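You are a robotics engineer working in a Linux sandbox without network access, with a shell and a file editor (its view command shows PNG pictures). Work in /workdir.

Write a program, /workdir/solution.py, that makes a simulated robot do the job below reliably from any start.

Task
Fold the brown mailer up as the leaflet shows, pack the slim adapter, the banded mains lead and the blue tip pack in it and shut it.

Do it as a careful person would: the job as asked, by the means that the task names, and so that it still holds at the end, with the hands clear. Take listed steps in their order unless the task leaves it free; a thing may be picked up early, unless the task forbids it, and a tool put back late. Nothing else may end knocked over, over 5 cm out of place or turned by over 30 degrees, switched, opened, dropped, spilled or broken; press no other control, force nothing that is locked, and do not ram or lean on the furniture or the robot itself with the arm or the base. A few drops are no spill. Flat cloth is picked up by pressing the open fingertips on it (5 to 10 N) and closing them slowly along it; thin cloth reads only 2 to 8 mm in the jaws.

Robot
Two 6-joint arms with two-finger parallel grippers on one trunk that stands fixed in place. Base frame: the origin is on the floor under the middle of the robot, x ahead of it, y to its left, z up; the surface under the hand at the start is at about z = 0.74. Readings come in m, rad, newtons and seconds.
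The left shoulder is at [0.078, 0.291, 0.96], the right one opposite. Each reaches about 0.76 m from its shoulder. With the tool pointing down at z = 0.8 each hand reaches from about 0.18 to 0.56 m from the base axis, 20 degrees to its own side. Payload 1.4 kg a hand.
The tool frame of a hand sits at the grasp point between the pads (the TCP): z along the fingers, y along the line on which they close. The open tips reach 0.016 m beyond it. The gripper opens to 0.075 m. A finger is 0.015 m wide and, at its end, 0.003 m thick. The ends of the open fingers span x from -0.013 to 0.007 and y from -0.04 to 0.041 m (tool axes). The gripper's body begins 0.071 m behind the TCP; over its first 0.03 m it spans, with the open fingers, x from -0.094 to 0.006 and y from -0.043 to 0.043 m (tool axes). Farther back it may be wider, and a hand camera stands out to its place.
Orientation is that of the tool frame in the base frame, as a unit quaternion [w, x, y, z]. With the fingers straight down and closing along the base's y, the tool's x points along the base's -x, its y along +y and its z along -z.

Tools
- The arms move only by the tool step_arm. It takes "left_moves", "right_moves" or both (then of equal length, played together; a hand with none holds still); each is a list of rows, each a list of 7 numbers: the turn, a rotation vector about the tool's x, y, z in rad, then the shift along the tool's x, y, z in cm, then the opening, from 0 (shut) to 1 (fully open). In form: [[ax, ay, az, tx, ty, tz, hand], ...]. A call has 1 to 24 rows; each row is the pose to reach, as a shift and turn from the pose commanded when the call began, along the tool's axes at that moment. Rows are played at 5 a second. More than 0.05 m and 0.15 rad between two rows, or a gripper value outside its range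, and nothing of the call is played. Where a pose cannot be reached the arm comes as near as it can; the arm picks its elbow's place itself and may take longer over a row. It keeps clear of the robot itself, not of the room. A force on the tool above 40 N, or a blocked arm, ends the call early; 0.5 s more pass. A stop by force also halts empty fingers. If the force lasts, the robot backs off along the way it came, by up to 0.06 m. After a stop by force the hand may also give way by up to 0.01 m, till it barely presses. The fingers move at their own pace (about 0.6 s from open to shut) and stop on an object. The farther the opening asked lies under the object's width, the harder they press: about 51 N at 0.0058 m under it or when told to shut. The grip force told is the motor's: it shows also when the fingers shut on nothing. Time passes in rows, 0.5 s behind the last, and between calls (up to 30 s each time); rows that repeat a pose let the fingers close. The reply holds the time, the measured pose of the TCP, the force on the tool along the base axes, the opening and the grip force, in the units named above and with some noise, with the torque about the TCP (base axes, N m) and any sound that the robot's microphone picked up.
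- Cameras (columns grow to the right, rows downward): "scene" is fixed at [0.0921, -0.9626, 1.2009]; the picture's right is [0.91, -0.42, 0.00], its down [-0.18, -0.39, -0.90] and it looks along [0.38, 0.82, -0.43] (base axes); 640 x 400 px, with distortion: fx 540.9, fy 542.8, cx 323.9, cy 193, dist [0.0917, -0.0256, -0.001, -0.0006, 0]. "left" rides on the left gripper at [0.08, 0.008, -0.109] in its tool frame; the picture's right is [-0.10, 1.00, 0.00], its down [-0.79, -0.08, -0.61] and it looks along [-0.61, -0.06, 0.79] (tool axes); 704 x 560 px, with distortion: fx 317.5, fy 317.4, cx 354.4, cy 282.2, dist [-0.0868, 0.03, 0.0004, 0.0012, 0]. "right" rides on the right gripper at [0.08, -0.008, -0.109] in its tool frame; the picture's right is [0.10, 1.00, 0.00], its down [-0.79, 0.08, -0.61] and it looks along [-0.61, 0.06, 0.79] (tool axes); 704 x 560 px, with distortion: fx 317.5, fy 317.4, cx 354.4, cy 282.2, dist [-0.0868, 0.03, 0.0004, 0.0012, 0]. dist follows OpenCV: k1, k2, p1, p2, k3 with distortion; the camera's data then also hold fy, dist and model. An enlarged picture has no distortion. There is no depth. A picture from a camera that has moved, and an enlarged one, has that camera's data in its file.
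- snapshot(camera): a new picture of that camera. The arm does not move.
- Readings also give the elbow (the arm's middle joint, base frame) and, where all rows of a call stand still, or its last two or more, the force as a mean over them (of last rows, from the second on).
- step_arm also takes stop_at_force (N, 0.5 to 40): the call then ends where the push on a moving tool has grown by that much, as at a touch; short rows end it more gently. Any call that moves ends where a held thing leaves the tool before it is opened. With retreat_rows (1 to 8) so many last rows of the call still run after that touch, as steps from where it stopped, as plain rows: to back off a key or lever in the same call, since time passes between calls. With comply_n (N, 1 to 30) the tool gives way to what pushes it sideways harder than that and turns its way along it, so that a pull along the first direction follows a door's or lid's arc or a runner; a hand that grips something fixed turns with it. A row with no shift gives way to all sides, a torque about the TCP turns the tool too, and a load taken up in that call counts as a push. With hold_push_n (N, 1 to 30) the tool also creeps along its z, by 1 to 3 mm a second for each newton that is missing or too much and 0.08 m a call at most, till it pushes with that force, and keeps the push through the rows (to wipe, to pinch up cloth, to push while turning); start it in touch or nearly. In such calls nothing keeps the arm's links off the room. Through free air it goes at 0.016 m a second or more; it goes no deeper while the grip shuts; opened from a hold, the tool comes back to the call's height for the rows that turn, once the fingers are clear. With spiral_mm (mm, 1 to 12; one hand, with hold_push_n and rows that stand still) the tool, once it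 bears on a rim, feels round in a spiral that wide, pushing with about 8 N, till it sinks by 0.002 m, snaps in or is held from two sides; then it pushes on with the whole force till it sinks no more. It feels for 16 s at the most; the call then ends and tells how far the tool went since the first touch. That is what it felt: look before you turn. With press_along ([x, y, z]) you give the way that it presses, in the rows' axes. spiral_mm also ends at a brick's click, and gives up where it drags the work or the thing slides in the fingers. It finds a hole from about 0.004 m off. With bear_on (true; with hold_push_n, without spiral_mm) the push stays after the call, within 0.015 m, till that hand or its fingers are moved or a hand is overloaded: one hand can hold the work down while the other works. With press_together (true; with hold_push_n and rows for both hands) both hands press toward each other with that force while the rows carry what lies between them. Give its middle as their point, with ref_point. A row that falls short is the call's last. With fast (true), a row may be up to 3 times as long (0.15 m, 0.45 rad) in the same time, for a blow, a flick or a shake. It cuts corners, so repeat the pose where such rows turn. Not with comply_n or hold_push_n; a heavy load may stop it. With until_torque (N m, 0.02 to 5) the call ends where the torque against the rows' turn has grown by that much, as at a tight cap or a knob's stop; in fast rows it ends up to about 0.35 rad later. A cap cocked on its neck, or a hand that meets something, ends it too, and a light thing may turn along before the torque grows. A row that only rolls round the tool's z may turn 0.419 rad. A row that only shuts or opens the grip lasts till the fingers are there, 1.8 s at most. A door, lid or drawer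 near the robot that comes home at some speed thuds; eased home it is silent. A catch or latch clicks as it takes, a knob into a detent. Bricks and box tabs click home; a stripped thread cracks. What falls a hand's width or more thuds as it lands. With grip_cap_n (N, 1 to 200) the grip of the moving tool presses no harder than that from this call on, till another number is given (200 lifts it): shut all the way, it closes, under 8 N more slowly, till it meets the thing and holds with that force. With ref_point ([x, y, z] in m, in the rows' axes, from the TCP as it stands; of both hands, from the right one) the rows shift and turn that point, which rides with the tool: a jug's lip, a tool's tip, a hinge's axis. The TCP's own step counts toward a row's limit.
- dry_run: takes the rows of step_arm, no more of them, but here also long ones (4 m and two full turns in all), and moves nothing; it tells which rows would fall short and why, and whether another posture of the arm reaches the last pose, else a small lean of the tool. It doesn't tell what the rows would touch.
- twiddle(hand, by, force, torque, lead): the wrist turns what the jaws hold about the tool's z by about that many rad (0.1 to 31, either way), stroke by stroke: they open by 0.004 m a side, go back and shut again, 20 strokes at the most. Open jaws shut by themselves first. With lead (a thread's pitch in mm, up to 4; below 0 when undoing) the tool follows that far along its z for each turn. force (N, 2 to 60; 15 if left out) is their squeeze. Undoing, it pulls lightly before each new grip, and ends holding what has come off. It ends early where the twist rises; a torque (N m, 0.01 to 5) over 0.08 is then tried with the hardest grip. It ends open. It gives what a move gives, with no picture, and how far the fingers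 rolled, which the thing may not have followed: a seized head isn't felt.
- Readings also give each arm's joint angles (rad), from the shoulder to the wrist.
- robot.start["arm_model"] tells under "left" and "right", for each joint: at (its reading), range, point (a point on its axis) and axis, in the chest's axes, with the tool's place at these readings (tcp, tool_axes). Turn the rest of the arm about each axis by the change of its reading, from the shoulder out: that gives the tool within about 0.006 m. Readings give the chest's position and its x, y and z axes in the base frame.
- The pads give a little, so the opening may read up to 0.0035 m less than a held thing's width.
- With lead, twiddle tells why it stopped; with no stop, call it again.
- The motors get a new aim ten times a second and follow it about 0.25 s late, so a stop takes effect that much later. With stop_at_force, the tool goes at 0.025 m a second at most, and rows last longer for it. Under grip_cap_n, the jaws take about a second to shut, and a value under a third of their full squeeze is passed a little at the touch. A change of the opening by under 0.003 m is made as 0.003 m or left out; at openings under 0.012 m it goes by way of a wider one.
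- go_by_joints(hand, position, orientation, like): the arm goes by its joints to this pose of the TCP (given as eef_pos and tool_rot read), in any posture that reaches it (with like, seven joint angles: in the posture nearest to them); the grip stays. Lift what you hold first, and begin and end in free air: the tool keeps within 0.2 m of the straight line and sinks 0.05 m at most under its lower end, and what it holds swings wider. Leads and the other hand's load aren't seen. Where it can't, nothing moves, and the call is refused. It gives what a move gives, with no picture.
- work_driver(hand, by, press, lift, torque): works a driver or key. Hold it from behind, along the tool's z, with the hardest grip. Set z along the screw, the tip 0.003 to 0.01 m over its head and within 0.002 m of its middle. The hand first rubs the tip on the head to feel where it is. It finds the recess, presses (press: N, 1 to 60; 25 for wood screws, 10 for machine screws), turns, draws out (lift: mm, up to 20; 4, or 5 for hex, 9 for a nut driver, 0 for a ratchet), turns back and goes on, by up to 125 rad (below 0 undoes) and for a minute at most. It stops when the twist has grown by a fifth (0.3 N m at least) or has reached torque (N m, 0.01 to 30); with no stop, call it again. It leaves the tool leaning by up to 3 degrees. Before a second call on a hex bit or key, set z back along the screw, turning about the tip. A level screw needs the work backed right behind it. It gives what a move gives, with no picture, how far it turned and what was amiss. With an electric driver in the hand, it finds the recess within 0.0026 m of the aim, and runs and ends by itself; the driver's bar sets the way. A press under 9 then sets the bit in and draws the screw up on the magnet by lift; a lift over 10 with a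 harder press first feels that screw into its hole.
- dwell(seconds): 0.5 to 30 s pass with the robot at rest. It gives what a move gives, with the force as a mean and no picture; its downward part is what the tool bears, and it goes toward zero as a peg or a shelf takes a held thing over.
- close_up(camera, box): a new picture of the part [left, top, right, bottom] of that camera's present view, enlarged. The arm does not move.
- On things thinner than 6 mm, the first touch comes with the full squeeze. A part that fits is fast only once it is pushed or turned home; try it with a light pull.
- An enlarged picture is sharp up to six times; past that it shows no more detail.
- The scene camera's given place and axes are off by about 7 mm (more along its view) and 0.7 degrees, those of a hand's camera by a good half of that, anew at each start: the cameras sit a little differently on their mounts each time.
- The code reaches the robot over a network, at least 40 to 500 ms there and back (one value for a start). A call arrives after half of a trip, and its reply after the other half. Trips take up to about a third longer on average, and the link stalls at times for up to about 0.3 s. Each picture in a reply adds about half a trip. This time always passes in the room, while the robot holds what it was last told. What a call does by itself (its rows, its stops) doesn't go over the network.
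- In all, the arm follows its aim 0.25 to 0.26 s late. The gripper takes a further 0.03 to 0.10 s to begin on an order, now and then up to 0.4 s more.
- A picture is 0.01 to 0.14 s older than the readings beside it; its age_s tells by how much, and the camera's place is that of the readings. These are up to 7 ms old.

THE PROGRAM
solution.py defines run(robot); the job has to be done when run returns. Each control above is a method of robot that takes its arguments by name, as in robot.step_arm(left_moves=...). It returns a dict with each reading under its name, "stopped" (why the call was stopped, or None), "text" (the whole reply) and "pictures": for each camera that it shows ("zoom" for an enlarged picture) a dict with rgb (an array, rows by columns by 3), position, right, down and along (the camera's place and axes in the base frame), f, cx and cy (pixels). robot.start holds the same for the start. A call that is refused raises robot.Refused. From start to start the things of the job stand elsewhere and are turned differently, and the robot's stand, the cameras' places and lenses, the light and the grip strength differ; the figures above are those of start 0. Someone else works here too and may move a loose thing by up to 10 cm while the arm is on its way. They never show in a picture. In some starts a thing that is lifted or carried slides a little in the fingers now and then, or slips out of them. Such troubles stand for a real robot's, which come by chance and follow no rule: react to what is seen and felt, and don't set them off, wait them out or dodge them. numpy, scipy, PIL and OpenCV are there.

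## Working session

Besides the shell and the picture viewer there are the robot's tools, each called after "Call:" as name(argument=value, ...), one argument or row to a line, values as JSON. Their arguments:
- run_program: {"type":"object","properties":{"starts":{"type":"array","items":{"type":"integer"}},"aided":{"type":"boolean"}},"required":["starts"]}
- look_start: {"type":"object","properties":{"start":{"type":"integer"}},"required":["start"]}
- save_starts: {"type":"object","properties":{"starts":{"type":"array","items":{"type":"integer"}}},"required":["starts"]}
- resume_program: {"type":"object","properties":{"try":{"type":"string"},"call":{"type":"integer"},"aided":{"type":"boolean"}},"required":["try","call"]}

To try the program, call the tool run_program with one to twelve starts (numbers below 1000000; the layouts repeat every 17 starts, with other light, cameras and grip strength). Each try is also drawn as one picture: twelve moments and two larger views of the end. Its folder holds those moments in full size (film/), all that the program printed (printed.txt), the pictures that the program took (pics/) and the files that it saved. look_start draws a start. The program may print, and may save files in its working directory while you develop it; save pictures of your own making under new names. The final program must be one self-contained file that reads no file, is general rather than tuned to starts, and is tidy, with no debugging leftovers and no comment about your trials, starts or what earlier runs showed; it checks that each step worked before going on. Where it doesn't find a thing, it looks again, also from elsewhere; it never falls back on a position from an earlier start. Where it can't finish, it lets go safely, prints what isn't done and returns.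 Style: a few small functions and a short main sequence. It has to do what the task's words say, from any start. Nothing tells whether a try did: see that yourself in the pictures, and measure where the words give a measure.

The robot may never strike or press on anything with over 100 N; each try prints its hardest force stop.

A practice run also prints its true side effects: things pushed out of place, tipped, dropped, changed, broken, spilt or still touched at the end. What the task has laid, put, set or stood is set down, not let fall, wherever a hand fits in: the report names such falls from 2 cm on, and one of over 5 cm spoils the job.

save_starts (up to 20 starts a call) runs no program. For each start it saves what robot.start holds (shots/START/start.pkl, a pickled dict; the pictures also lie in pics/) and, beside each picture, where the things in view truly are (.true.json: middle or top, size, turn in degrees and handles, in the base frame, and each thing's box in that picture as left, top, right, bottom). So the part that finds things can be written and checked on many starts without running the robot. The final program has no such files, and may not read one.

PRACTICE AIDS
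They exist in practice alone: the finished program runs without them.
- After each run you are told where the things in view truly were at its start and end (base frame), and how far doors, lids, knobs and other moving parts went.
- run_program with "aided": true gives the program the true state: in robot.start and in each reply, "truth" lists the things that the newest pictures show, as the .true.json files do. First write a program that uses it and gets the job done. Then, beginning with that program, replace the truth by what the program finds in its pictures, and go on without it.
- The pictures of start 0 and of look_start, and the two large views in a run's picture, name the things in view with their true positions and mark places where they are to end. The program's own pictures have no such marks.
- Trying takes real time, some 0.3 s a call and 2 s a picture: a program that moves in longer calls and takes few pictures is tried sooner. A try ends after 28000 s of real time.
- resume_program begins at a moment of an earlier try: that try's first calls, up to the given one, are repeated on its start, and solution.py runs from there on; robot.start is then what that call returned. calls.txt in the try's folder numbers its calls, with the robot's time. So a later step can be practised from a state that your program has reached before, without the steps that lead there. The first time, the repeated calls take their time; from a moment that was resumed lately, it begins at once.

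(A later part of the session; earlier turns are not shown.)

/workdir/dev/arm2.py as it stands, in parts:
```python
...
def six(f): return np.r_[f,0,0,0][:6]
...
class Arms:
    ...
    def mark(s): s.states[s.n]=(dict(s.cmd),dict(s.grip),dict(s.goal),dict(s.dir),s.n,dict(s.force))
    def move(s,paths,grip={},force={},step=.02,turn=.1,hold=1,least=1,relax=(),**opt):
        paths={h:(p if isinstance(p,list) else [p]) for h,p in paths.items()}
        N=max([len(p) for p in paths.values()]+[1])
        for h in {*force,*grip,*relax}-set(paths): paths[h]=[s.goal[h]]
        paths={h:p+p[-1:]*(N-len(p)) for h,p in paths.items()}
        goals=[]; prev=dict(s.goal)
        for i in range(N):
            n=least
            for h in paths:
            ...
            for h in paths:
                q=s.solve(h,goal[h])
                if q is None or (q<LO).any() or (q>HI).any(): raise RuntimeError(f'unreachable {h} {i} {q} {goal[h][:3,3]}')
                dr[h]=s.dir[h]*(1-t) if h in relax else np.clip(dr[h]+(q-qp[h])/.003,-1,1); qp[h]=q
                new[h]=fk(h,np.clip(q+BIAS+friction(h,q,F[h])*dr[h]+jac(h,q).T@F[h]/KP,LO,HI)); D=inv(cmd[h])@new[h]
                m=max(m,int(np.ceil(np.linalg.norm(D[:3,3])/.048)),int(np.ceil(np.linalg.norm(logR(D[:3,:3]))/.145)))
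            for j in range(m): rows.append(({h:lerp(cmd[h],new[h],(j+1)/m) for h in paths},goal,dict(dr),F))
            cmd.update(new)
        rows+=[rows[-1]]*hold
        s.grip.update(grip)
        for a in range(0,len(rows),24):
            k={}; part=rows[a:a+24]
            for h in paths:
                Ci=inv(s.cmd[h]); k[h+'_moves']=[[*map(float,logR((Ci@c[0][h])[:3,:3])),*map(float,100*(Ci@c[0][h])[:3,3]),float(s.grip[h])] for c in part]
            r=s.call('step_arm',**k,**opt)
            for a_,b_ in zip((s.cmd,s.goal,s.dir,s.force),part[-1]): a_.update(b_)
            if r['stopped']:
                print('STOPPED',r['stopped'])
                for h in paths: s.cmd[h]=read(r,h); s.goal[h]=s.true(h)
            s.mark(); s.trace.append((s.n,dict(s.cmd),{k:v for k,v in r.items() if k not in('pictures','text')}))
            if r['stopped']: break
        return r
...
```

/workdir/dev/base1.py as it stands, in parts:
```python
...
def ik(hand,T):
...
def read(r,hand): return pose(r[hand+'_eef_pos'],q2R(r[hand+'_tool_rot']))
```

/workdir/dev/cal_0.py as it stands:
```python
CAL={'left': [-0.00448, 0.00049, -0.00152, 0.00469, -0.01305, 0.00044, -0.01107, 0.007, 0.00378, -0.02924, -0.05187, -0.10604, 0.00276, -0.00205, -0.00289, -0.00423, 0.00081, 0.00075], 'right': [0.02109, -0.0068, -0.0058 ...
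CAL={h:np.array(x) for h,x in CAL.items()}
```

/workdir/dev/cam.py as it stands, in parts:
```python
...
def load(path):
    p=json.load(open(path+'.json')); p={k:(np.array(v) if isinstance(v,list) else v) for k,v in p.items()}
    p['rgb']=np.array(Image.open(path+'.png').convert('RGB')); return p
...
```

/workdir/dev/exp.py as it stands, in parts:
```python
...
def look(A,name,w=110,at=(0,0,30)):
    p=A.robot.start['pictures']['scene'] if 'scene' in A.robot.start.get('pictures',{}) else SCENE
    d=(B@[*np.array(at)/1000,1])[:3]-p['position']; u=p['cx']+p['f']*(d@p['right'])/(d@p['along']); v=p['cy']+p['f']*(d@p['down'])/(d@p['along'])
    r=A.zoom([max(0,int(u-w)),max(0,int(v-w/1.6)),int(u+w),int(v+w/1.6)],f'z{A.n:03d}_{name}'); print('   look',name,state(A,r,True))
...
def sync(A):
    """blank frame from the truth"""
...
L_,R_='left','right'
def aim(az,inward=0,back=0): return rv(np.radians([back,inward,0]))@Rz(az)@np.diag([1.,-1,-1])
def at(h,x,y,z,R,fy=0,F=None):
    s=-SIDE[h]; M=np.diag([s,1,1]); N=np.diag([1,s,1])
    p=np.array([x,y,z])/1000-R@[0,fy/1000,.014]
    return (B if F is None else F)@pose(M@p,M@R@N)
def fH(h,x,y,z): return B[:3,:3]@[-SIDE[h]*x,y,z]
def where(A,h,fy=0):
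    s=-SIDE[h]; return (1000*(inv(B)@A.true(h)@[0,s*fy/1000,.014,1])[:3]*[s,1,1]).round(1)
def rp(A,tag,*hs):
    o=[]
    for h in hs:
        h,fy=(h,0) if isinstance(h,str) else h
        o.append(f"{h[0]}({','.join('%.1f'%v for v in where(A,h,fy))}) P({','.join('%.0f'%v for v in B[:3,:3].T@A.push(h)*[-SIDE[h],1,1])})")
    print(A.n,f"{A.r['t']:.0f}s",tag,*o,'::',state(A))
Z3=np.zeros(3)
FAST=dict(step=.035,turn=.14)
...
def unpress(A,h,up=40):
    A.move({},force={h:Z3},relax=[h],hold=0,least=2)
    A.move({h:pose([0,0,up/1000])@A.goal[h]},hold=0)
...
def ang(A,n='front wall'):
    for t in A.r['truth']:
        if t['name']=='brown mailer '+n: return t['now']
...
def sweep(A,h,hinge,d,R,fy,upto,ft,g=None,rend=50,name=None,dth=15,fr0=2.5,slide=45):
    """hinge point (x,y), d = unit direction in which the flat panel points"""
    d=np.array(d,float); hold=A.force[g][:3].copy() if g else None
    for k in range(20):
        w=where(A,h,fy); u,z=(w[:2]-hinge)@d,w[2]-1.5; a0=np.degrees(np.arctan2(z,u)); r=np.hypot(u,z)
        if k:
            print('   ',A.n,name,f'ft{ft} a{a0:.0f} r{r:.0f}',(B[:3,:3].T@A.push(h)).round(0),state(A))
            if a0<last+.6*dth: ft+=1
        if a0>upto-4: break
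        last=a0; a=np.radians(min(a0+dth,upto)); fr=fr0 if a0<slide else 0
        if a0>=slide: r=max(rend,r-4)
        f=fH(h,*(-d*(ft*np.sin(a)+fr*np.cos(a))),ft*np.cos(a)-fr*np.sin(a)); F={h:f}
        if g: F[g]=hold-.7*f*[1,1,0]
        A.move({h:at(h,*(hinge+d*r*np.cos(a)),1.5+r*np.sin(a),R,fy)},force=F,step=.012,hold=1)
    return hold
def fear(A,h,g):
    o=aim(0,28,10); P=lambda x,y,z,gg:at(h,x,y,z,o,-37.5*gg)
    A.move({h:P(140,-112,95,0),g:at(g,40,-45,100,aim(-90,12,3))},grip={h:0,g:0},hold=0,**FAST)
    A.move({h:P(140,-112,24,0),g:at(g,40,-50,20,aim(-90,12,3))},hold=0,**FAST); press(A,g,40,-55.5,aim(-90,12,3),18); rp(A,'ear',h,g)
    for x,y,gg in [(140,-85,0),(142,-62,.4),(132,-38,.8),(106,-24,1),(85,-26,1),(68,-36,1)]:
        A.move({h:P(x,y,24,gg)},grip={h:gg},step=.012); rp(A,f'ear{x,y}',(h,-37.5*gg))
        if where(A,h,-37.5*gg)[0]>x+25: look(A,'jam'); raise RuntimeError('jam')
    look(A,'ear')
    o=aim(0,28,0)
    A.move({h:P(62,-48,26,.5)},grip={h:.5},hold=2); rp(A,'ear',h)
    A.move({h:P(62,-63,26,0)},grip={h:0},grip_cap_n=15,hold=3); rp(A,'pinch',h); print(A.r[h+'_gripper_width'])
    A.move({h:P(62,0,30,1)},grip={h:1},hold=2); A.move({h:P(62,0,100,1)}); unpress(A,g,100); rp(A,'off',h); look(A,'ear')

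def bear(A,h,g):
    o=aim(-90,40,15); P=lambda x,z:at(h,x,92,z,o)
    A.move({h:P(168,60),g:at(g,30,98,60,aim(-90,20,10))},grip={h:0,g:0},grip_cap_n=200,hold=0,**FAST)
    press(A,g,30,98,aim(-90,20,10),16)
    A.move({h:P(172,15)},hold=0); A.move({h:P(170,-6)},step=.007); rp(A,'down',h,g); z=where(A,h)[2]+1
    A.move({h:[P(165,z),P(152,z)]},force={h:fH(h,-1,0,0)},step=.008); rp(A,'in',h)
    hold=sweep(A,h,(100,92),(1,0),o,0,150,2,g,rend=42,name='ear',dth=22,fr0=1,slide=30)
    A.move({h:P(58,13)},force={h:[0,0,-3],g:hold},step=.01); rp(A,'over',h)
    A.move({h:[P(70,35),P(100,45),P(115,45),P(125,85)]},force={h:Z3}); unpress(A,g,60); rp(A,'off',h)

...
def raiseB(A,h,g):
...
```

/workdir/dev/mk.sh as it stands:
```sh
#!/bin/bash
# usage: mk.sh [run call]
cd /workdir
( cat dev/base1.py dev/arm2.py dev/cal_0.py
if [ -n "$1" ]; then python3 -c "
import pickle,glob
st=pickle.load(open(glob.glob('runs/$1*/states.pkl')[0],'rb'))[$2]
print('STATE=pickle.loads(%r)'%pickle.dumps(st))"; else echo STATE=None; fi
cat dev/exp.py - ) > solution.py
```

```bash
cd /workdir; cat >> dev/exp.py <<'EOF'
def roll(A,h,g,y=-12,b=24):
    P=lambda x,z,lam=45,fy=0:at(h,x,y,z,aim(-90,lam,b),fy)
    A.move({h:[P(200,110,30),P(256,50)]},grip={h:0},hold=0,**FAST)
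    A.move({h:P(256,15)},hold=0); A.move({h:P(254,-6)},step=.007); rp(A,'down',h,g); z=where(A,h)[2]+2
    A.move({h:[P(248,z),P(233,z)]},force={h:fH(h,-1,0,0)},step=.008); rp(A,'in',h)
    sweep(A,h,(103,y),(1,0),aim(-90,45,b),0,72,1.8,None,rend=112,name='flap',dth=18,fr0=.7,slide=15)
    A.move({h:P(122,108,60,37.5)},grip={h:1},force={h:fH(h,-1.5,0,0)},step=.012); rp(A,'open',(h,37.5))
    for x in (135,120,106):
        A.move({h:P(x,32,60,-37.5)},force={h:fH(h,-3.5,0,0)},step=.012); rp(A,f'fork{x}',(h,-37.5),(h,37.5))
    look(A,'fork')
    for lam,gg in ((45,1),(30,.9),(18,.85),(8,.78),(3,.6),(0,.4)):
        A.move({h:P(106,32,lam,-37.5*gg)},grip={h:gg},force={h:fH(h,-3,0,-2)},turn=.08); rp(A,f'lam{lam}',(h,-37.5*gg),(h,37.5*gg)); print(A.r[h+'_gripper_width'],A.r[h+'_gripper_force'])
    look(A,'lam')
    A.move({h:P(100,28,0)},grip={h:0},force={h:Z3},grip_cap_n=30,hold=5); rp(A,'shut',h); print(A.r[h+'_gripper_width'],A.r[h+'_gripper_force'])
    A.move({},grip={h:.5},hold=3); rp(A,'open',h); look(A,'rolled')
EOF
dev/mk.sh 051 197 <<'EOF'
def main(A):
    roll(A,R_,L_)
EOF
```

```text
(no output)
```

Call:
resume_program(
  try="051_start0",
  call=197,
  aided=true,
)

```text
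start 0: the program ran to its end; ended at 396 s after 23 calls; force stops 1, the hardest at 40 N; side effects: sample box left back ear is still touched; picture: runs/052_start0/film.png
truly, at the start (base frame, m): brown mailer middle [0.366, -0.027, 0.741], turned -78.0 degrees; slim adapter middle [0.411, 0.278, 0.753], turned -7.0 degrees; brown mailer inside top [0.37, -0.026, 0.743], turned -78.0 degrees; banded mains lead middle [0.544, 0.354, 0.749], turned -165.0 degrees; blue tip pack middle [0.369, -0.336, 0.749], turned -59.0 degrees; brown mailer right front ear middle [0.299, -0.173, 0.741], turned to -0.0 degrees (shut 90.0, open 0.0); brown mailer right outer wall middle [0.395, -0.161, 0.741], turned to 0.0 degrees (shut 90.0, open 0.0); brown mailer front wall middle [0.27, -0.047, 0.741], turned to 0.0 degrees (shut 90.0, open 0.0); brown mailer left inner wall middle [0.321, 0.18, 0.741], turned to 0.0 degrees (shut 90.0, open 0.0); brown mailer left wall top middle [0.328, 0.144, 0.741], turned to 0.0 degrees (shut 90.0, open 0.0); brown mailer right wall top middle [0.403, -0.197, 0.741], turned to 0.0 degrees (shut 90.0, open 0.0); brown mailer left outer wall middle [0.336, 0.108, 0.741], turned to 0.0 degrees (shut 90.0, open 0.0); brown mailer left front ear middle [0.244, 0.079, 0.741], turned to -0.0 degrees (shut 90.0, open 0.0); brown mailer right inner wall middle [0.411, -0.233, 0.741], turned to 0.0 degrees (shut 90.0, open 0.0); brown mailer right back ear middle [0.488, -0.132, 0.741], turned to 0.0 degrees (shut 90.0, open 0.0); brown mailer left back ear middle [0.433, 0.12, 0.741], turned to 0.0 degrees (shut 90.0, open 0.0)
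truly, at the end (base frame, m): brown mailer middle [0.38, -0.001, 0.741], turned -88.0 degrees; slim adapter middle [0.338, 0.4, 0.753], turned -7.0 degrees; blue tip pack middle [0.369, -0.336, 0.749], turned -59.0 degrees; brown mailer left back ear middle [0.413, 0.1, 0.775], turned to 89.7 degrees (shut 90.0, open 0.0); brown mailer right front ear middle [0.339, -0.103, 0.78], turned to 89.2 degrees (shut 90.0, open 0.0); brown mailer right outer wall middle [0.385, -0.139, 0.742], turned to 0.1 degrees (shut 90.0, open 0.0); brown mailer right back ear middle [0.42, -0.1, 0.775], turned to 90.2 degrees (shut 90.0, open 0.0); brown mailer left front ear middle [0.333, 0.097, 0.78], turned to 89.9 degrees (shut 90.0, open 0.0); brown mailer left outer wall middle [0.376, 0.136, 0.742], turned to 0.4 degrees (shut 90.0, open 0.0); brown mailer right wall top middle [0.386, -0.176, 0.742], turned to 0.4 degrees (shut 90.0, open 0.0); brown mailer left wall top middle [0.374, 0.173, 0.742], turned to -0.8 degrees (shut 90.0, open 0.0); brown mailer left lid wing middle [0.444, 0.118, 0.873], turned to 0.2 degrees (shut 90.0, open 0.0); brown mailer back wall middle [0.445, 0.001, 0.776], turned to 88.5 degrees (shut 90.0, open 0.0); brown mailer front wall middle [0.308, -0.004, 0.774], turned to 75.5 degrees (shut 90.0, open 0.0); brown mailer right inner wall middle [0.387, -0.211, 0.751], turned to 15.6 degrees (shut 90.0, open 0.0); brown mailer left inner wall middle [0.373, 0.209, 0.751], turned to 16.3 degrees (shut 90.0, open 0.0)
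truly, parts that move: brown mailer right front ear turns from 90 (shut) to 0 (open) degrees: -0 at the start, -0 to 96.6 on the way, 89.2 at the end; brown mailer right outer wall turns from 90 (shut) to 0 (open) degrees: 0 at the start, 0 to 0.1 on the way, 0.1 at the end; brown mailer front wall turns from 90 (shut) to 0 (open) degrees: 0 at the start, 0 to 76 on the way, 75.5 at the end; brown mailer left inner wall turns from 90 (shut) to 0 (open) degrees: 0 at the start, 0 to 16.3 on the way, 16.3 at the end; brown mailer left wall top turns from 90 (shut) to 0 (open) degrees: 0 at the start, -0.8 to 0 on the way, -0.8 at the end; brown mailer right wall top turns from 90 (shut) to 0 (open) degrees: 0 at the start, -0.8 to 1.2 on the way, 0.4 at the end; brown mailer left outer wall turns from 90 (shut) to 0 (open) degrees: 0 at the start, 0 to 0.5 on the way, 0.4 at the end; brown mailer left front ear turns from 90 (shut) to 0 (open) degrees: -0 at the start, -0 to 90.1 on the way, 89.9 at the end
   B [0.38, -0.002, 0.742] -88.1
200 362s down r(253.4,-12.0,-0.2) P(-4,3,-5) l(99.5,29.2,40.0) P(0,2,-15) :: box -0,0,2 y-88 t0 | LBear 89 | Rin 13 | LFear 90 | B 88 | Lin 16 | F 76
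   NOTE 201 ['stopped in row 4 (right hand): the force on the tool passed its limit at 40 N (the readings are from after the stop); the commanded pose is now the measured one']
STOPPED stopped in row 4 (right hand): the force on the tool passed its limit at 40 N (the readings are from after the stop); the commanded pose is now the measured one
201 364s in r(241.8,-12.0,5.2) P(1,-1,1) :: box -1,0,1 y-88 t0 | Rin 16
    202 flap ft1.8 a21 r139 [-1. -1.  0.] box -1,0,2 y-88 t0
    203 flap ft1.8 a40 r134 [ 1. -2.  2.] box -1,0,2 y-88 t0 | RFear 89
    204 flap ft1.8 a60 r129 [ 1. -1.  2.] box -1,0,2 y-88 t0 | RBear 90
    205 flap ft1.8 a74 r123 [ 1. -1.  3.] box -1,0,2 y-88 t0
206 374s open r(122.5,-15.1,101.9) P(-1,0,3) :: box -1,0,1 y-88 t0
207 376s fork135 r(131.4,-14.4,30.9) P(-2,1,1) r(93.8,-30.5,93.8) P(-2,1,1) :: box -1,0,2 y-88 t0
208 377s fork120 r(115.8,-13.0,30.5) P(-1,-0,1) r(78.1,-29.5,93.2) P(-1,-0,1) :: box -1,0,2 y-88 t0
209 379s fork106 r(102.4,-14.6,29.4) P(-2,1,1) r(64.8,-30.6,92.3) P(-2,1,1) :: box -1,0,2 y-88 t0
   look fork box -1,0,1 y-88 t0 | LBear 90 | RFear 89 | LFear 90 | RBear 90 | B 88 | F 76
211 381s lam45 r(104.2,-19.6,22.3) P(1,-1,2) r(50.4,-31.5,73.2) P(1,-1,2) :: box -1,0,1 y-88 t0
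0.0746 0.0
212 383s lam30 r(101.9,-18.4,22.9) P(4,-4,7) r(43.3,-26.3,55.6) P(4,-4,7) :: box -1,0,1 y-88 t0
0.0676 0.1
213 385s lam18 r(98.7,-13.2,25.8) P(1,-2,2) r(38.5,-18.3,45.9) P(1,-2,2) :: box -1,0,1 y-88 t0 | RFear 91
0.0636 0.1
214 387s lam8 r(95.5,-11.7,26.1) P(1,-2,3) r(37.8,-14.4,35.5) P(1,-2,3) :: box -1,0,1 y-88 t0 | RFear 94
0.0586 0.1
215 388s lam3 r(94.2,-11.3,25.9) P(0,-2,3) r(49.4,-12.4,29.8) P(0,-2,3) :: box -1,0,1 y-88 t0 | RFear 96
0.0446 0.0
216 390s lam0 r(93.6,-10.3,25.6) P(0,-2,4) r(63.6,-10.6,26.8) P(0,-2,4) :: box -1,0,1 y-88 t0
0.0296 0.0
   look lam box -1,0,1 y-88 t0 | LBear 90 | RFear 96 | RBear 90 | LFear 90 | F 76 | B 88 | Lin 16
218 393s shut r(100.1,-13.3,19.6) P(1,-2,6) :: box -1,0,2 y-88 t0 | RFear 90
0.0022 30.9
219 395s open r(100.3,-13.2,19.6) P(1,-2,6) :: box -1,0,1 y-88 t0 | RFear 89
   look rolled box -1,0,1 y-88 t0 | LBear 90 | RFear 89 | RBear 90 | LFear 90 | B 88 | F 76 | Rin 16
```

```bash
cd /workdir; python3 - <<'EOF'
import pickle,sys
sys.path.insert(0,'dev')
from base1 import *
for run in ('052','049','048','043'):
  tr=pickle.load(open(f'runs/{run}_start0/trace.pkl','rb'))
  for n,cmd,r in tr:
    if (run,n) in [('052',198),('052',199),('052',200),('052',201),('052',202),('049',170),('049',171),('048',133),('048',134),('043',70),('043',71)]:
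        h='right'; print(run,n,r[h+'_contact_force'],r[h+'_ft_torque'],np.round(ik(h,read(r,h)),3),(ik(h,cmd[h])-ik(h,read(r,h))).round(3),((cmd[h]@[0,0,.014,1]-read(r,h)@[0,0,.014,1])[:3]*1000).round(1))
EOF
ls runs/052_start0 runs/052_start0/film; cat runs/052_start0/calls.txt | sed -n '198,203p' | cut -c1-600
```

```text
052 198 [-3.1, 2.5, -0.4] [-0.06, -0.03, -0.06] [-0.306  0.405  2.359  0.082  0.739 -0.272] [-0.002  0.017 -0.031  0.04  -0.049 -0.041] [2.4 4.  4.8]
052 199 [0.1, 0.2, 2.4] [-0.03, 0.12, -0.04] [-0.307  0.539  2.362 -0.035  0.71  -0.306] [-0.002  0.016  0.008 -0.029 -0.021 -0.008] [-0.3  2.  -2.6]
052 200 [-2.3, -7.4, 11.3] [0.0, 0.25, 0.11] [-0.304  0.604  2.366 -0.127  0.692 -0.274] [ 0.015  0.034  0.004 -0.03   0.006 -0.001] [-3.6  4.9 -9.8]
052 201 [0.0, 1.0, 0.3] [0.09, 0.01, -0.02] [-0.27   0.587  2.379 -0.146  0.681 -0.246] [0. 0. 0. 0. 0. 0.] [0. 0. 0.]
052 202 [3.5, -1.9, -1.5] [-0.03, -0.1, 0.05] [-0.224  0.381  2.402 -0.024  0.718 -0.187] [ 0.01  -0.026  0.012  0.026 -0.006  0.024] [-6.7  6.1  5.6]
049 170 [-3.7, -2.5, 7.6] [-0.17, -0.13, -0.13] [0.041 0.79  1.863 0.063 0.888 0.093] [ 0.006  0.041  0.004 -0.036  0.002  0.013] [ -3.9   2.5 -15.5]
049 171 [2.0, -3.4, -0.1] [-0.05, -0.2, -0.07] [0.082 0.781 1.865 0.036 0.908 0.141] [ 0.018 -0.027  0.01  -0.033  0.013  0.022] [ 6.1  7.3 10. ]
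048 133 [-1.9, -1.7, 5.0] [-0.18, -0.3, -0.15] [0.051 0.768 1.855 0.057 0.884 0.099] [ 0.006  0.039  0.011 -0.011  0.009  0.017] [-10.8   1.4 -18.1]
048 134 [-2.2, -6.2, 7.2] [-0.31, -0.5, -0.14] [0.073 0.771 1.863 0.036 0.916 0.125] [ 0.03   0.03   0.008 -0.023 -0.002  0.038] [ -9.8  13.8 -11.6]
043 70 [-2.5, 0.3, 6.0] [-0.14, 0.2, -0.02] [ 1.038  0.288  2.531 -0.266  1.711 -0.629] [-0.007  0.014  0.01  -0.03  -0.022 -0.012] [-0.9  0.4 -4.6]
043 71 [-8.0, -5.3, 7.7] [-0.03, 0.32, -0.03] [ 1.003  0.292  2.515 -0.239  1.666 -0.653] [-0.018  0.026 -0.038 -0.047  0.031 -0.03 ] [22.2 11.   8. ]
runs/052_start0:
calls.txt
film
film.png
log.pkl
pics
printed.txt
solution.py
states.pkl
trace.pkl
z209_fork.png
z216_lam.png
z219_rolled.png

runs/052_start0/film:
00_327s.png
01_327s.png
02_345s.png
03_345s.png
04_345s.png
05_364s.png
06_364s.png
07_385s.png
08_385s.png
09_385s.png
10_396s.png
11_396s.png
198 359.3 s step_arm
199 360.6 s step_arm
200 362.5 s step_arm
201 364.2 s step_arm
202 366.2 s step_arm
203 368.1 s step_arm
```

```bash
cd /workdir; python3 - <<'EOF'
s=open('dev/exp.py').read()
s=s.replace("""    A.move({h:P(256,15)},hold=0); A.move({h:P(254,-6)},step=.007); rp(A,'down',h,g); z=where(A,h)[2]+2
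    A.move({h:[P(248,z),P(233,z)]},force={h:fH(h,-1,0,0)},step=.008); rp(A,'in',h)
""","""    A.move({h:[P(256,15),P(250,7)]},step=.012); rp(A,'down',h,g)
    A.move({h:P(228,7)},force={h:fH(h,-.7,0,.7)},step=.008); rp(A,'in',h)
""")
s=s.replace("rend=112,name='flap',dth=18,fr0=.7,slide=15)\n","rend=112,name='flap',dth=18,fr0=.7,slide=15)\n    if ang(A,h+' outer wall')<50: return\n")
open('dev/exp.py','w').write(s)
EOF
dev/mk.sh 051 197 <<'EOF'
def main(A):
    roll(A,R_,L_)
EOF
```

```text
(no output)
```

Call:
resume_program(
  try="051_start0",
  call=197,
  aided=true,
)

```text
start 0: the program ran to its end; ended at 394 s after 22 calls; force stops 0; side effects: sample box right front ear is still touched; sample box left back ear is still touched; sample box flap is still touched; sample box right dust is still touched; sample box right inner is still touched; picture: runs/053_start0/film.png
truly, at the start (base frame, m): brown mailer middle [0.366, -0.027, 0.741], turned -78.0 degrees; slim adapter middle [0.411, 0.278, 0.753], turned -7.0 degrees; brown mailer inside top [0.37, -0.026, 0.743], turned -78.0 degrees; banded mains lead middle [0.544, 0.354, 0.749], turned -165.0 degrees; blue tip pack middle [0.369, -0.336, 0.749], turned -59.0 degrees; brown mailer right front ear middle [0.299, -0.173, 0.741], turned to -0.0 degrees (shut 90.0, open 0.0); brown mailer right outer wall middle [0.395, -0.161, 0.741], turned to 0.0 degrees (shut 90.0, open 0.0); brown mailer front wall middle [0.27, -0.047, 0.741], turned to 0.0 degrees (shut 90.0, open 0.0); brown mailer left inner wall middle [0.321, 0.18, 0.741], turned to 0.0 degrees (shut 90.0, open 0.0); brown mailer left wall top middle [0.328, 0.144, 0.741], turned to 0.0 degrees (shut 90.0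, open 0.0); brown mailer right wall top middle [0.403, -0.197, 0.741], turned to 0.0 degrees (shut 90.0, open 0.0); brown mailer left outer wall middle [0.336, 0.108, 0.741], turned to 0.0 degrees (shut 90.0, open 0.0); brown mailer left front ear middle [0.244, 0.079, 0.741], turned to -0.0 degrees (shut 90.0, open 0.0); brown mailer right inner wall middle [0.411, -0.233, 0.741], turned to 0.0 degrees (shut 90.0, open 0.0); brown mailer right back ear middle [0.488, -0.132, 0.741], turned to 0.0 degrees (shut 90.0, open 0.0); brown mailer left back ear middle [0.433, 0.12, 0.741], turned to 0.0 degrees (shut 90.0, open 0.0)
truly, at the end (base frame, m): brown mailer middle [0.367, 0.037, 0.742], turned -103.0 degrees; slim adapter middle [0.338, 0.4, 0.753], turned -7.0 degrees; brown mailer inside top [0.37, 0.036, 0.743], turned -103.0 degrees; banded mains lead middle [0.544, 0.354, 0.749], turned -165.0 degrees; blue tip pack middle [0.369, -0.336, 0.749], turned -59.0 degrees; brown mailer right outer wall middle [0.34, -0.084, 0.769], turned to 53.5 degrees (shut 90.0, open 0.0); brown mailer left back ear middle [0.422, 0.117, 0.774], turned to 108.6 degrees (shut 90.0, open 0.0); brown mailer right wall top middle [0.335, -0.105, 0.799], turned to 14.1 degrees (shut 90.0, open 0.0); brown mailer right front ear middle [0.299, -0.057, 0.78], turned to 76.8 degrees (shut 90.0, open 0.0); brown mailer right inner wall middle [0.339, -0.085, 0.828], turned to 62.4 degrees (shut 90.0, open 0.0); brown mailer right back ear middle [0.379, -0.068, 0.774], turned to 90.2 degrees (shut 90.0, open 0.0); brown mailer left front ear middle [0.345, 0.144, 0.78], turned to 89.9 degrees (shut 90.0, open 0.0); brown mailer left outer wall middle [0.396, 0.171, 0.742], turned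 to 0.4 degrees (shut 90.0, open 0.0); brown mailer back wall middle [0.429, 0.023, 0.776], turned to 90.2 degrees (shut 90.0, open 0.0); brown mailer left lid wing middle [0.457, 0.137, 0.873], turned to 0.2 degrees (shut 90.0, open 0.0); brown mailer left wall top middle [0.405, 0.207, 0.742], turned to -0.8 degrees (shut 90.0, open 0.0)
truly, parts that move: brown mailer right front ear turns from 90 (shut) to 0 (open) degrees: -0 at the start, -0 to 89.1 on the way, 76.8 at the end; brown mailer right outer wall turns from 90 (shut) to 0 (open) degrees: 0 at the start, 0 to 82.7 on the way, 53.5 at the end; brown mailer front wall turns from 90 (shut) to 0 (open) degrees: 0 at the start, 0 to 76 on the way, 76 at the end; brown mailer left inner wall turns from 90 (shut) to 0 (open) degrees: 0 at the start, 0 to 16.3 on the way, 16.3 at the end; brown mailer left wall top turns from 90 (shut) to 0 (open) degrees: 0 at the start, -0.8 to 0 on the way, -0.8 at the end; brown mailer right wall top turns from 90 (shut) to 0 (open) degrees: 0 at the start, -2.8 to 14.1 on the way, 14.1 at the end; brown mailer left outer wall turns from 90 (shut) to 0 (open) degrees: 0 at the start, 0 to 0.5 on the way, 0.4 at the end; brown mailer left front ear turns from 90 (shut) to 0 (open) degrees: -0 at the start, -0 to 90 on the way, 89.9 at the end
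   B [0.38, -0.002, 0.742] -88.1
199 361s down r(250.8,-12.5,6.7) P(-3,2,-3) l(99.5,29.2,40.0) P(0,2,-15) :: box -0,0,2 y-88 t0 | LBear 89 | Rin 13 | LFear 90 | B 88 | Lin 16
200 363s in r(236.2,-7.8,4.5) P(-5,2,-3) :: box -1,1,1 y-88 t0 | Rin 14
    201 flap ft1.8 a18 r134 [-1. -1.  3.] box -1,0,2 y-88 t0 | Rin 22 | Rtop 4 | Rout 8
    202 flap ft1.8 a37 r130 [-0. -1.  1.] box -1,0,2 y-88 t0 | Rin 29 | Rtop 8 | Rout 21 | RFear 89
    203 flap ft1.8 a57 r126 [-1.  0. -0.] box -1,0,2 y-88 t0 | Rin 30 | Rout 40
    204 flap ft1.8 a75 r125 [ 0. -1.  1.] box -1,0,2 y-88 t0 | Rout 59
205 373s open r(120.3,-12.3,105.7) P(2,-1,2) :: box -1,0,2 y-88 t0 | Rin 16 | Rtop 2 | Rout 41 | RBear 90
206 374s fork135 r(131.4,-15.5,32.1) P(-3,1,-1) r(94.3,-29.7,95.7) P(-3,1,-1) :: box -3,-3,1 y-90 t0 | LBear 92 | Rout 49
207 376s fork120 r(117.8,-14.4,30.4) P(-3,0,-1) r(80.2,-28.8,93.7) P(-3,0,-1) :: box -4,-3,2 y-90 t0 | Rout 62
208 378s fork106 r(108.6,-14.2,27.0) P(-6,1,-1) r(69.9,-27.5,89.9) P(-6,1,-1) :: box -6,-4,1 y-91 t0 | LBear 93 | Rtop -3 | Rout 69 | Rin 9
   look fork box -6,-4,1 y-91 t0 | LBear 93 | Rtop -3 | Rout 69 | RFear 89 | Rin 9 | RBear 90 | LFear 90
210 380s lam45 r(103.3,-21.9,25.2) P(-1,0,-1) r(50.1,-32.9,76.9) P(-1,0,-1) :: box -9,-9,1 y-94 t0 | LBear 96 | Rtop 3 | Rout 71 | Rin 20
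0.0746 0.1
211 382s lam30 r(97.6,-22.3,28.0) P(1,0,0) r(40.0,-30.3,62.3) P(1,0,0) :: box -10,-10,1 y-95 t0 | Rout 83
0.0681 1.9
212 384s lam18 r(105.7,-34.8,23.6) P(-3,3,-5) r(45.2,-40.1,43.1) P(-3,3,-5) :: box -21,-12,2 y-98 t0 | Rout 70 | LBear 101 | Rtop 13 | Rin 38
0.0651 12.0
213 386s lam8 r(115.6,-47.7,20.1) P(-4,5,-6) r(57.7,-51.5,27.1) P(-4,5,-6) :: box -30,-13,1 y-101 t0 | Rout 57 | LBear 106 | Rtop 14 | RFear 85 | Rin 59 | B 90
0.0602 14.2
214 388s lam3 r(105.1,-52.4,21.8) P(-2,6,-7) r(60.4,-55.6,25.8) P(-2,6,-7) :: box -39,-13,2 y-103 t0 | Rout 54 | LBear 109 | RFear 77 | Rin 61
0.0569 50.5
215 389s lam0 r(98.9,-53.9,22.5) P(-1,7,-7) r(69.1,-55.8,24.6) P(-1,7,-7) :: box -39,-13,2 y-103 t0
0.0571 51.1
   look lam box -39,-12,2 y-103 t0 | Rout 54 | LBear 109 | Rtop 14 | RFear 77 | Rin 62 | RBear 90 | LFear 90 | B 90
217 392s shut r(87.0,-53.0,23.0) P(2,8,-7) :: box -39,-12,2 y-103 t0
0.0569 29.6
218 394s open r(87.1,-52.9,22.9) P(2,8,-7) :: box -39,-12,2 y-103 t0
   look rolled box -39,-12,2 y-103 t0 | Rout 54 | LBear 109 | Rtop 14 | RFear 77 | Rin 62 | RBear 90 | LFear 90 | B 90
```

```bash
cd /workdir; python3 - <<'EOF'
s=open('dev/arm2.py').read()
s=s.replace("""        rows+=[rows[-1]]*hold
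        s.grip.update(grip)
""","""        n=len(rows); g0=dict(s.grip); rows+=[rows[-1]]*hold
        s.grip.update(grip); G=lambda h,i:float(g0[h]+(s.grip[h]-g0[h])*(min(1,(i+1)/n) if ramp else 1))
""").replace("float(s.grip[h])] for c in part]","G(h,a+i)] for i,c in enumerate(part)]").replace("relax=(),**opt","relax=(),ramp=False,**opt")
open('dev/arm2.py','w').write(s)
s=open('dev/exp.py').read()
s=s[:s.index('def roll')]+'''
def roll(A,h,g,y=-12,b=24):
    P=lambda x,z,lam,fy=0,b=b:at(h,x,y,z,aim(-90,lam,b),fy)
    A.move({h:[P(200,110,30),P(258,50,55,b=10)]},grip={h:0},force={g:np.r_[0,0,-20,A.force[g][3:]]},hold=0,**FAST); hold=A.force[g].copy()
    F=lambda x,z:{h:fH(h,x,0,z),g:hold-six(fH(h,1.1*x,0,0))}
    A.move({h:[P(256,15,55,b=10),P(250,7,55,b=10)]},step=.012); rp(A,'down',h,g)
    A.move({h:P(228,8,55,b=10)},force=F(-.5,.7),step=.008); rp(A,'in',h)
    for a,r,bb in ((20,122,12),(42,116,16),(62,112,20),(78,112,24)):
        a=np.radians(a); A.move({h:P(103+r*np.cos(a),r*np.sin(a),55,b=bb)},force=F(-1.6*np.sin(a),1.6*np.cos(a)),step=.012); rp(A,'flap',h)
    if ang(A,h+' outer wall')<50: return
    A.move({h:P(122,114,60,37.5)},grip={h:1},ramp=True,step=.008); rp(A,'open',(h,37.5))
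    for x,f in ((140,-2),(122,-3),(107,-3.5)):
        A.move({h:P(x,50,60,-37.5)},force=F(f,0),step=.012); rp(A,f'fork{x}',(h,-37.5),(h,37.5))
    look(A,'fork')
    for lam,gg,z,f in ((45,1,50,(-3,-2)),(30,.95,50,(-2,-3)),(15,.88,48,(-2,-3)),(4,.8,44,(-2,-3)),(2,.62,36,(-2,-2)),(0,.4,28,(-1,-1))):
        A.move({h:P(106,z,lam,-37.5*gg)},grip={h:gg},ramp=True,force=F(*f),turn=.08); rp(A,f'lam{lam}',(h,-37.5*gg),(h,37.5*gg)); print(A.r[h+'_gripper_width'],A.r[h+'_gripper_force'])
    look(A,'lam')
    A.move({h:P(100,26,0)},grip={h:0},ramp=True,least=4,force=F(0,0),grip_cap_n=30,hold=4); rp(A,'shut',h); print(A.r[h+'_gripper_width'],A.r[h+'_gripper_force'])
    A.move({},grip={h:.5},hold=3); rp(A,'open',h); look(A,'rolled')
'''
open('dev/exp.py','w').write(s)
EOF
dev/mk.sh 051 197 <<'EOF'
def main(A):
    roll(A,R_,L_)
EOF
```

```text
(no output)
```

Call:
resume_program(
  try="051_start0",
  call=197,
  aided=true,
)

```text
start 0: the program ran to its end; ended at 397 s after 22 calls; force stops 0; side effects: sample box left back ear is still touched; sample box right inner is still touched; picture: runs/054_start0/film.png
truly, at the start (base frame, m): brown mailer middle [0.366, -0.027, 0.741], turned -78.0 degrees; slim adapter middle [0.411, 0.278, 0.753], turned -7.0 degrees; brown mailer inside top [0.37, -0.026, 0.743], turned -78.0 degrees; banded mains lead middle [0.544, 0.354, 0.749], turned -165.0 degrees; blue tip pack middle [0.369, -0.336, 0.749], turned -59.0 degrees; brown mailer right front ear middle [0.299, -0.173, 0.741], turned to -0.0 degrees (shut 90.0, open 0.0); brown mailer right outer wall middle [0.395, -0.161, 0.741], turned to 0.0 degrees (shut 90.0, open 0.0); brown mailer front wall middle [0.27, -0.047, 0.741], turned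 to 0.0 degrees (shut 90.0, open 0.0); brown mailer left inner wall middle [0.321, 0.18, 0.741], turned to 0.0 degrees (shut 90.0, open 0.0); brown mailer left wall top middle [0.328, 0.144, 0.741], turned to 0.0 degrees (shut 90.0, open 0.0); brown mailer right wall top middle [0.403, -0.197, 0.741], turned to 0.0 degrees (shut 90.0, open 0.0); brown mailer left outer wall middle [0.336, 0.108, 0.741], turned to 0.0 degrees (shut 90.0, open 0.0); brown mailer left front ear middle [0.244, 0.079, 0.741], turned to -0.0 degrees (shut 90.0, open 0.0); brown mailer right inner wall middle [0.411, -0.233, 0.741], turned to 0.0 degrees (shut 90.0, open 0.0); brown mailer right back ear middle [0.488, -0.132, 0.741], turned to 0.0 degrees (shut 90.0, open 0.0); brown mailer left back ear middle [0.433, 0.12, 0.741], turned to 0.0 degrees (shut 90.0, open 0.0)
truly, at the end (base frame, m): brown mailer middle [0.376, 0.002, 0.741], turned -91.0 degrees; slim adapter middle [0.338, 0.4, 0.753], turned -7.0 degrees; brown mailer inside top [0.38, 0.002, 0.743], turned -91.0 degrees; banded mains lead middle [0.544, 0.354, 0.749], turned -165.0 degrees; blue tip pack middle [0.369, -0.336, 0.749], turned -59.0 degrees; brown mailer right inner wall middle [0.374, -0.077, 0.789], turned to 105.1 degrees (shut 90.0, open 0.0); brown mailer right wall top middle [0.374, -0.1, 0.812], turned to 36.6 degrees (shut 90.0, open 0.0); brown mailer left back ear middle [0.412, 0.1, 0.774], turned to 92.8 degrees (shut 90.0, open 0.0); brown mailer right outer wall middle [0.374, -0.102, 0.776], turned to 88.9 degrees (shut 90.0, open 0.0); brown mailer right front ear middle [0.332, -0.097, 0.779], turned to 89.3 degrees (shut 90.0, open 0.0); brown mailer right back ear middle [0.408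, -0.098, 0.774], turned to 90.4 degrees (shut 90.0, open 0.0); brown mailer left front ear middle [0.336, 0.103, 0.779], turned to 90.0 degrees (shut 90.0, open 0.0); brown mailer left outer wall middle [0.379, 0.14, 0.742], turned to 0.4 degrees (shut 90.0, open 0.0); brown mailer left wall top middle [0.379, 0.177, 0.742], turned to -0.8 degrees (shut 90.0, open 0.0); brown mailer left lid wing middle [0.439, 0.119, 0.873], turned to 0.2 degrees (shut 90.0, open 0.0); brown mailer right lid wing middle [0.436, -0.116, 0.873], turned to -2.4 degrees (shut 90.0, open 0.0)
truly, parts that move: brown mailer right front ear turns from 90 (shut) to 0 (open) degrees: -0 at the start, -0 to 95.2 on the way, 89.3 at the end; brown mailer right outer wall turns from 90 (shut) to 0 (open) degrees: 0 at the start, 0 to 90.4 on the way, 88.9 at the end; brown mailer front wall turns from 90 (shut) to 0 (open) degrees: 0 at the start, 0 to 76.5 on the way, 76.5 at the end; brown mailer left inner wall turns from 90 (shut) to 0 (open) degrees: 0 at the start, 0 to 16.3 on the way, 16.3 at the end; brown mailer left wall top turns from 90 (shut) to 0 (open) degrees: 0 at the start, -0.8 to 0 on the way, -0.8 at the end; brown mailer right wall top turns from 90 (shut) to 0 (open) degrees: 0 at the start, -0.8 to 48.4 on the way, 36.6 at the end; brown mailer left outer wall turns from 90 (shut) to 0 (open) degrees: 0 at the start, 0 to 0.5 on the way, 0.4 at the end; brown mailer left front ear turns from 90 (shut) to 0 (open) degrees: -0 at the start, -0 to 90 on the way, 90 at the end
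ox -0,0,2 y-88 t0 | Rin 17 | Rtop 2
201 365s flap r(214.9,-11.0,43.5) P(-0,-0,2) :: box -0,0,2 y-88 t0 | Rin 24 | Rtop 6 | Rout 12 | RFear 89
202 367s flap r(188.8,-12.8,77.4) P(-2,0,0) :: box -0,-1,2 y-89 t0 | Rin 28 | Rtop 8 | Rout 28
203 369s flap r(153.4,-10.8,99.6) P(-1,0,-0) :: box -1,-2,2 y-89 t0 | LBear 91 | Rout 51 | RBear 90
204 370s flap r(123.7,-13.2,109.7) P(-1,0,-0) :: box -1,-2,2 y-90 t0 | Rin 26 | Rout 68
205 372s open r(119.3,-13.0,116.0) P(1,-1,1) :: box -1,-3,2 y-90 t0 | Rtop 6 | Rin 24 | Rout 73
206 374s fork140 r(136.5,-12.6,50.9) P(-2,1,-1) r(99.5,-27.9,114.3) P(-2,1,-1) :: box -1,-3,2 y-90 t0 | Rout 82
207 376s fork122 r(116.1,-14.9,52.7) P(-2,1,-1) r(79.8,-30.6,116.4) P(-2,1,-1) :: box -2,-3,2 y-90 t0 | Rout 90
208 377s fork107 r(101.9,-15.7,53.3) P(-3,1,-1) r(65.4,-31.3,116.9) P(-3,1,-1) :: box -2,-4,2 y-91 t0 | LBear 93 | Rtop 10 | Rin 30 | RFear 91
   look fork box -2,-4,2 y-91 t0 | LBear 93 | Rtop 10 | Rin 30 | RFear 91 | Rout 90 | LFear 90 | RBear 90
210 380s lam45 r(100.2,-20.3,48.5) P(-2,1,-4) r(48.4,-32.6,101.3) P(-2,1,-4) :: box -4,-7,2 y-93 t0 | Rtop 22 | LBear 95 | Rin 41
0.075 0.0
211 382s lam30 r(99.5,-21.9,45.7) P(1,0,-1) r(38.5,-29.3,81.8) P(1,0,-1) :: box -5,-8,1 y-93 t0 | Rtop 37 | Rin 48 | RFear 93
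0.0722 0.0
212 384s lam15 r(99.0,-21.4,44.5) P(-0,1,-3) r(35.7,-25.6,62.6) P(-0,1,-3) :: box -5,-8,2 y-93 t0 | Rin 54 | Rtop 48 | RFear 95 | F 76
0.0662 0.3
213 386s lam4 r(99.3,-19.3,39.9) P(-0,1,-2) r(39.5,-20.8,45.3) P(-0,1,-2) :: box -4,-8,1 y-93 t0 | Rin 78 | Rtop 43 | RFear 94
0.0595 0.8
   NOTE 214 ['stopped in row 2 (right hand): the held thing left the tool; the commanded pose is now the measured one']
STOPPED stopped in row 2 (right hand): the held thing left the tool; the commanded pose is now the measured one
214 388s lam2 r(99.5,-18.9,39.8) P(0,-1,2) r(53.1,-19.6,42.6) P(0,-1,2) :: box -5,-8,1 y-93 t0 | Rin 97 | Rtop 35 | RFear 92
0.0451 2.7
215 390s lam0 r(98.8,-16.7,38.4) P(-2,6,-12) r(68.8,-16.4,39.7) P(-2,6,-12) :: box -5,-6,1 y-92 t0 | Rin 111 | Rtop 32 | RFear 89 | B 90
0.0324 27.3
   look lam box -5,-6,1 y-92 t0 | Rin 111 | Rtop 33 | LBear 94 | Rout 89 | RFear 89 | RBear 90 | LFear 90 | B 90
217 394s shut r(89.1,-11.7,40.0) P(-0,4,-8) :: box -4,-4,1 y-91 t0 | Rin 115 | Rtop 37 | LBear 93 | Rwing -1
0.025 27.2
218 396s open r(86.7,-7.1,40.9) P(0,3,-7) :: box -4,-4,1 y-91 t0 | Rin 105
   look rolled box -4,-4,1 y-91 t0 | Rin 105 | Rtop 37 | LBear 93 | Rout 89 | RFear 89 | RBear 90 | LFear 90 | Rwing -2
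```

```bash
cd /workdir; python3 - <<'EOF'
s=open('dev/exp.py').read()
s=s.replace("""    A.move({h:P(165,z),P(152,z)]}""","XX")
s=s.replace("""z=where(A,h)[2]+1
    A.move({h:[P(165,z),P(152,z)]}""","""z=where(A,h)[2]+2.5
    A.move({h:[P(170,z),P(165,z),P(152,z)]}""")
s=s.replace("A.move({h:P(62,0,30,1)},grip={h:1},hold=2)","A.move({h:P(62,6,30,1)},grip={h:1},ramp=True,least=4,hold=1); rp(A,'let',(h,37.5))").replace("A.move({h:P(62,0,100,1)})","A.move({h:P(62,6,100,1)})")
s=s.replace("def rp(A,tag,*hs):\n","QUIET=[0]\ndef rp(A,tag,*hs):\n    if QUIET[0] and tag not in('off','let','hold','pinch'): return\n")
s=s.replace("            print('   ',A.n,name,f'ft{ft}","            if not QUIET[0]: print('   ',A.n,name,f'ft{ft}")
open('dev/exp.py','w').write(s)
EOF
dev/mk.sh 045 86 <<'EOF'
def main(A):
    QUIET[0]=1
    unpress(A,L_,100)
    fear(A,R_,L_); sync(A)
    fear(A,L_,R_); sync(A)
    A.move({L_:at(L_,60,0,110,aim(-45,25,0)),R_:at(R_,100,0,110,aim(-90,25,10))},hold=0,**FAST)
    A.move({L_:at(L_,30,98,100,aim(-90,20,10)),R_:at(R_,168,92,100,aim(-90,40,15))},hold=0,**FAST)
    bear(A,R_,L_); sync(A)
    A.move({R_:at(R_,125,98,100,aim(-90,20,10)),L_:at(L_,100,92,100,aim(-90,40,15))},hold=0,**FAST)
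    A.move({R_:at(R_,30,98,100,aim(-90,20,10))},hold=0,**FAST)
    bear(A,L_,R_); sync(A)
    A.move({R_:at(R_,60,98,100,aim(-90,20,10))},hold=0,**FAST)
    raiseB(A,L_,R_); sync(A); QUIET[0]=0
    roll(A,R_,L_)
EOF
```

```text
(no output)
```

Call:
resume_program(
  try="045_start0",
  call=86,
  aided=true,
)

```text
start 0: the program crashed; ended at 235 s after 40 calls; force stops 1, the hardest at 41 N; side effects: none; picture: runs/055_start0/film.png
truly, at the start (base frame, m): brown mailer middle [0.366, -0.027, 0.741], turned -78.0 degrees; slim adapter middle [0.411, 0.278, 0.753], turned -7.0 degrees; brown mailer inside top [0.37, -0.026, 0.743], turned -78.0 degrees; banded mains lead middle [0.544, 0.354, 0.749], turned -165.0 degrees; blue tip pack middle [0.369, -0.336, 0.749], turned -59.0 degrees; brown mailer right front ear middle [0.299, -0.173, 0.741], turned to -0.0 degrees (shut 90.0, open 0.0); brown mailer right outer wall middle [0.395, -0.161, 0.741], turned to 0.0 degrees (shut 90.0, open 0.0); brown mailer front wall middle [0.27, -0.047, 0.741], turned to 0.0 degrees (shut 90.0, open 0.0); brown mailer left inner wall middle [0.321, 0.18, 0.741], turned to 0.0 degrees (shut 90.0, open 0.0); brown mailer left wall top middle [0.328, 0.144, 0.741], turned to 0.0 degrees (shut 90.0, open 0.0); brown mailer right wall top middle [0.403, -0.197, 0.741], turned to 0.0 degrees (shut 90.0, open 0.0); brown mailer left outer wall middle [0.336, 0.108, 0.741], turned to 0.0 degrees (shut 90.0, open 0.0); brown mailer left front ear middle [0.244, 0.079, 0.741], turned to -0.0 degrees (shut 90.0, open 0.0); brown mailer right inner wall middle [0.411, -0.233, 0.741], turned to 0.0 degrees (shut 90.0, open 0.0); brown mailer right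 back ear middle [0.488, -0.132, 0.741], turned to 0.0 degrees (shut 90.0, open 0.0); brown mailer left back ear middle [0.433, 0.12, 0.741], turned to 0.0 degrees (shut 90.0, open 0.0)
truly, at the end (base frame, m): brown mailer middle [0.446, 0.014, 0.742], turned -137.0 degrees; slim adapter middle [0.338, 0.4, 0.753], turned -7.0 degrees; brown mailer inside top [0.449, 0.011, 0.743], turned -137.0 degrees; banded mains lead middle [0.544, 0.354, 0.749], turned -165.0 degrees; blue tip pack middle [0.369, -0.336, 0.749], turned -59.0 degrees; brown mailer right front ear middle [0.347, -0.027, 0.776], turned to 89.3 degrees (shut 90.0, open 0.0); brown mailer front wall middle [0.4, 0.063, 0.775], turned to 85.7 degrees (shut 90.0, open 0.0); brown mailer right outer wall middle [0.345, -0.08, 0.742], turned to 0.1 degrees (shut 90.0, open 0.0); brown mailer right wall top middle [0.318, -0.105, 0.742], turned to -0.8 degrees (shut 90.0, open 0.0); brown mailer right inner wall middle [0.292, -0.13, 0.748], turned to 12.7 degrees (shut 90.0, open 0.0); brown mailer left front ear middle [0.48, 0.159, 0.773], turned to -33.6 degrees (shut 90.0, open 0.0); brown mailer back wall middle [0.513, -0.057, 0.742], turned to 0.0 degrees (shut 90.0, open 0.0); brown mailer right back ear middle [0.418, -0.144, 0.746], turned to 9.8 degrees (shut 90.0, open 0.0); brown mailer left outer wall middle [0.546, 0.108, 0.742], turned to 0.1 degrees (shut 90.0, open 0.0); brown mailer left back ear middle [0.605, 0.031, 0.748], turned to 12.6 degrees (shut 90.0, open 0.0); brown mailer left wall top middle [0.574, 0.134, 0.742], turned to -0.9 degrees (shut 90.0, open 0.0)
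truly, parts that move: brown mailer right front ear turns from 90 (shut) to 0 (open) degrees: -0 at the start, -33.8 to 162.3 on the way, 89.3 at the end; brown mailer right outer wall turns from 90 (shut) to 0 (open) degrees: 0 at the start, 0 to 0.1 on the way, 0.1 at the end; brown mailer front wall turns from 90 (shut) to 0 (open) degrees: 0 at the start, 0 to 92.1 on the way, 85.7 at the end; brown mailer left inner wall turns from 90 (shut) to 0 (open) degrees: 0 at the start, 0 to 16.3 on the way, 16.3 at the end; brown mailer left wall top turns from 90 (shut) to 0 (open) degrees: 0 at the start, -0.9 to 0 on the way, -0.9 at the end; brown mailer right wall top turns from 90 (shut) to 0 (open) degrees: 0 at the start, -0.9 to 0 on the way, -0.8 at the end; brown mailer left outer wall turns from 90 (shut) to 0 (open) degrees: 0 at the start, 0 to 0.2 on the way, 0.1 at the end; brown mailer left front ear turns from 90 (shut) to 0 (open) degrees: -0 at the start, -33.8 to -0 on the way, -33.6 at the end
sured one
103 198s let r(61.0,-77.2,26.5) P(-1,0,-2) :: box -0,-1,2 y-89 t0 | RFear 90
   NOTE 104 ['right hand out of reach, approached as far as the arm can: row 2 (row 2: the arm would meet the other arm; short by 0.019 m and 0.0 rad)']
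106 202s off r(59.9,-34.8,47.1) P(19,-13,41) :: box -0,-1,2 y-89 t0
   look ear box -0,-1,2 y-89 t0 | RFear 90 | F 84 | RBear 10 | Rin 13 | LFear -34 | LBear 13
   B [0.385, 0.0, 0.742] -88.9
   NOTE 111 ['stopped in row 3 (right hand): the force on the tool passed its limit at 41 N (the readings are from after the stop); the commanded pose is now the measured one']
STOPPED stopped in row 3 (right hand): the force on the tool passed its limit at 41 N (the readings are from after the stop); the commanded pose is now the measured one
   look ear box -13,70,1 y-136 t0 | RFear 89 | F 92 | Rin 13 | LFear -34 | RBear 10 | LBear 13
   NOTE 120 ['left hand out of reach, approached as far as the arm can: row 1 (row 1: the arm would meet the other arm; short by 0.005 m and 0.105 rad)']
121 227s pinch l(37.7,-44.1,70.4) P(3,-2,-8) :: box -13,70,1 y-136 t0
0.02
122 229s let l(38.8,-52.7,72.8) P(3,-2,-8) :: box -13,70,1 y-136 t0
   NOTE 125 ['stopped in row 5 (right hand): the held thing left the tool; the commanded pose is now the measured one']
STOPPED stopped in row 5 (right hand): the held thing left the tool; the commanded pose is now the measured one
125 235s off l(51.9,-31.8,152.2) P(1,-0,-12) :: box -13,61,2 y-137 t0 | F 86
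   look ear box -13,61,2 y-137 t0 | RFear 89 | F 86 | Rin 13 | LFear -34 | RBear 10 | LBear 13
   B [0.446, 0.014, 0.742] -137.0
Traceback (most recent call last):
  File "solution.py", line 184, in run
    sync(A); main(A)
             ~~~~^^^
  File "solution.py", line 343, in main
    A.move({L_:at(L_,60,0,110,aim(-45,25,0)),R_:at(R_,100,0,110,aim(-90,25,10))},hold=0,**FAST)
    ~~~~~~^^^^^^^^^^^^^^^^^^^^^^^^^^^^^^^^^^^^^^^^^^^^^^^^^^^^^^^^^^^^^^^^^^^^^^^^^^^^^^^^^^^^^
  File "solution.py", line 110, in move
    if q is None or (q<LO).any() or (q>HI).any(): raise RuntimeError(f'unreachable {h} {i} {q} {goal[h][:3,3]}')
                                                  ^^^^^^^^^^^^^^^^^^^^^^^^^^^^^^^^^^^^^^^^^^^^^^^^^^^^^^^^^^^^^^
RuntimeError: unreachable left 5 None [0.4739 0.0603 0.8613]
```

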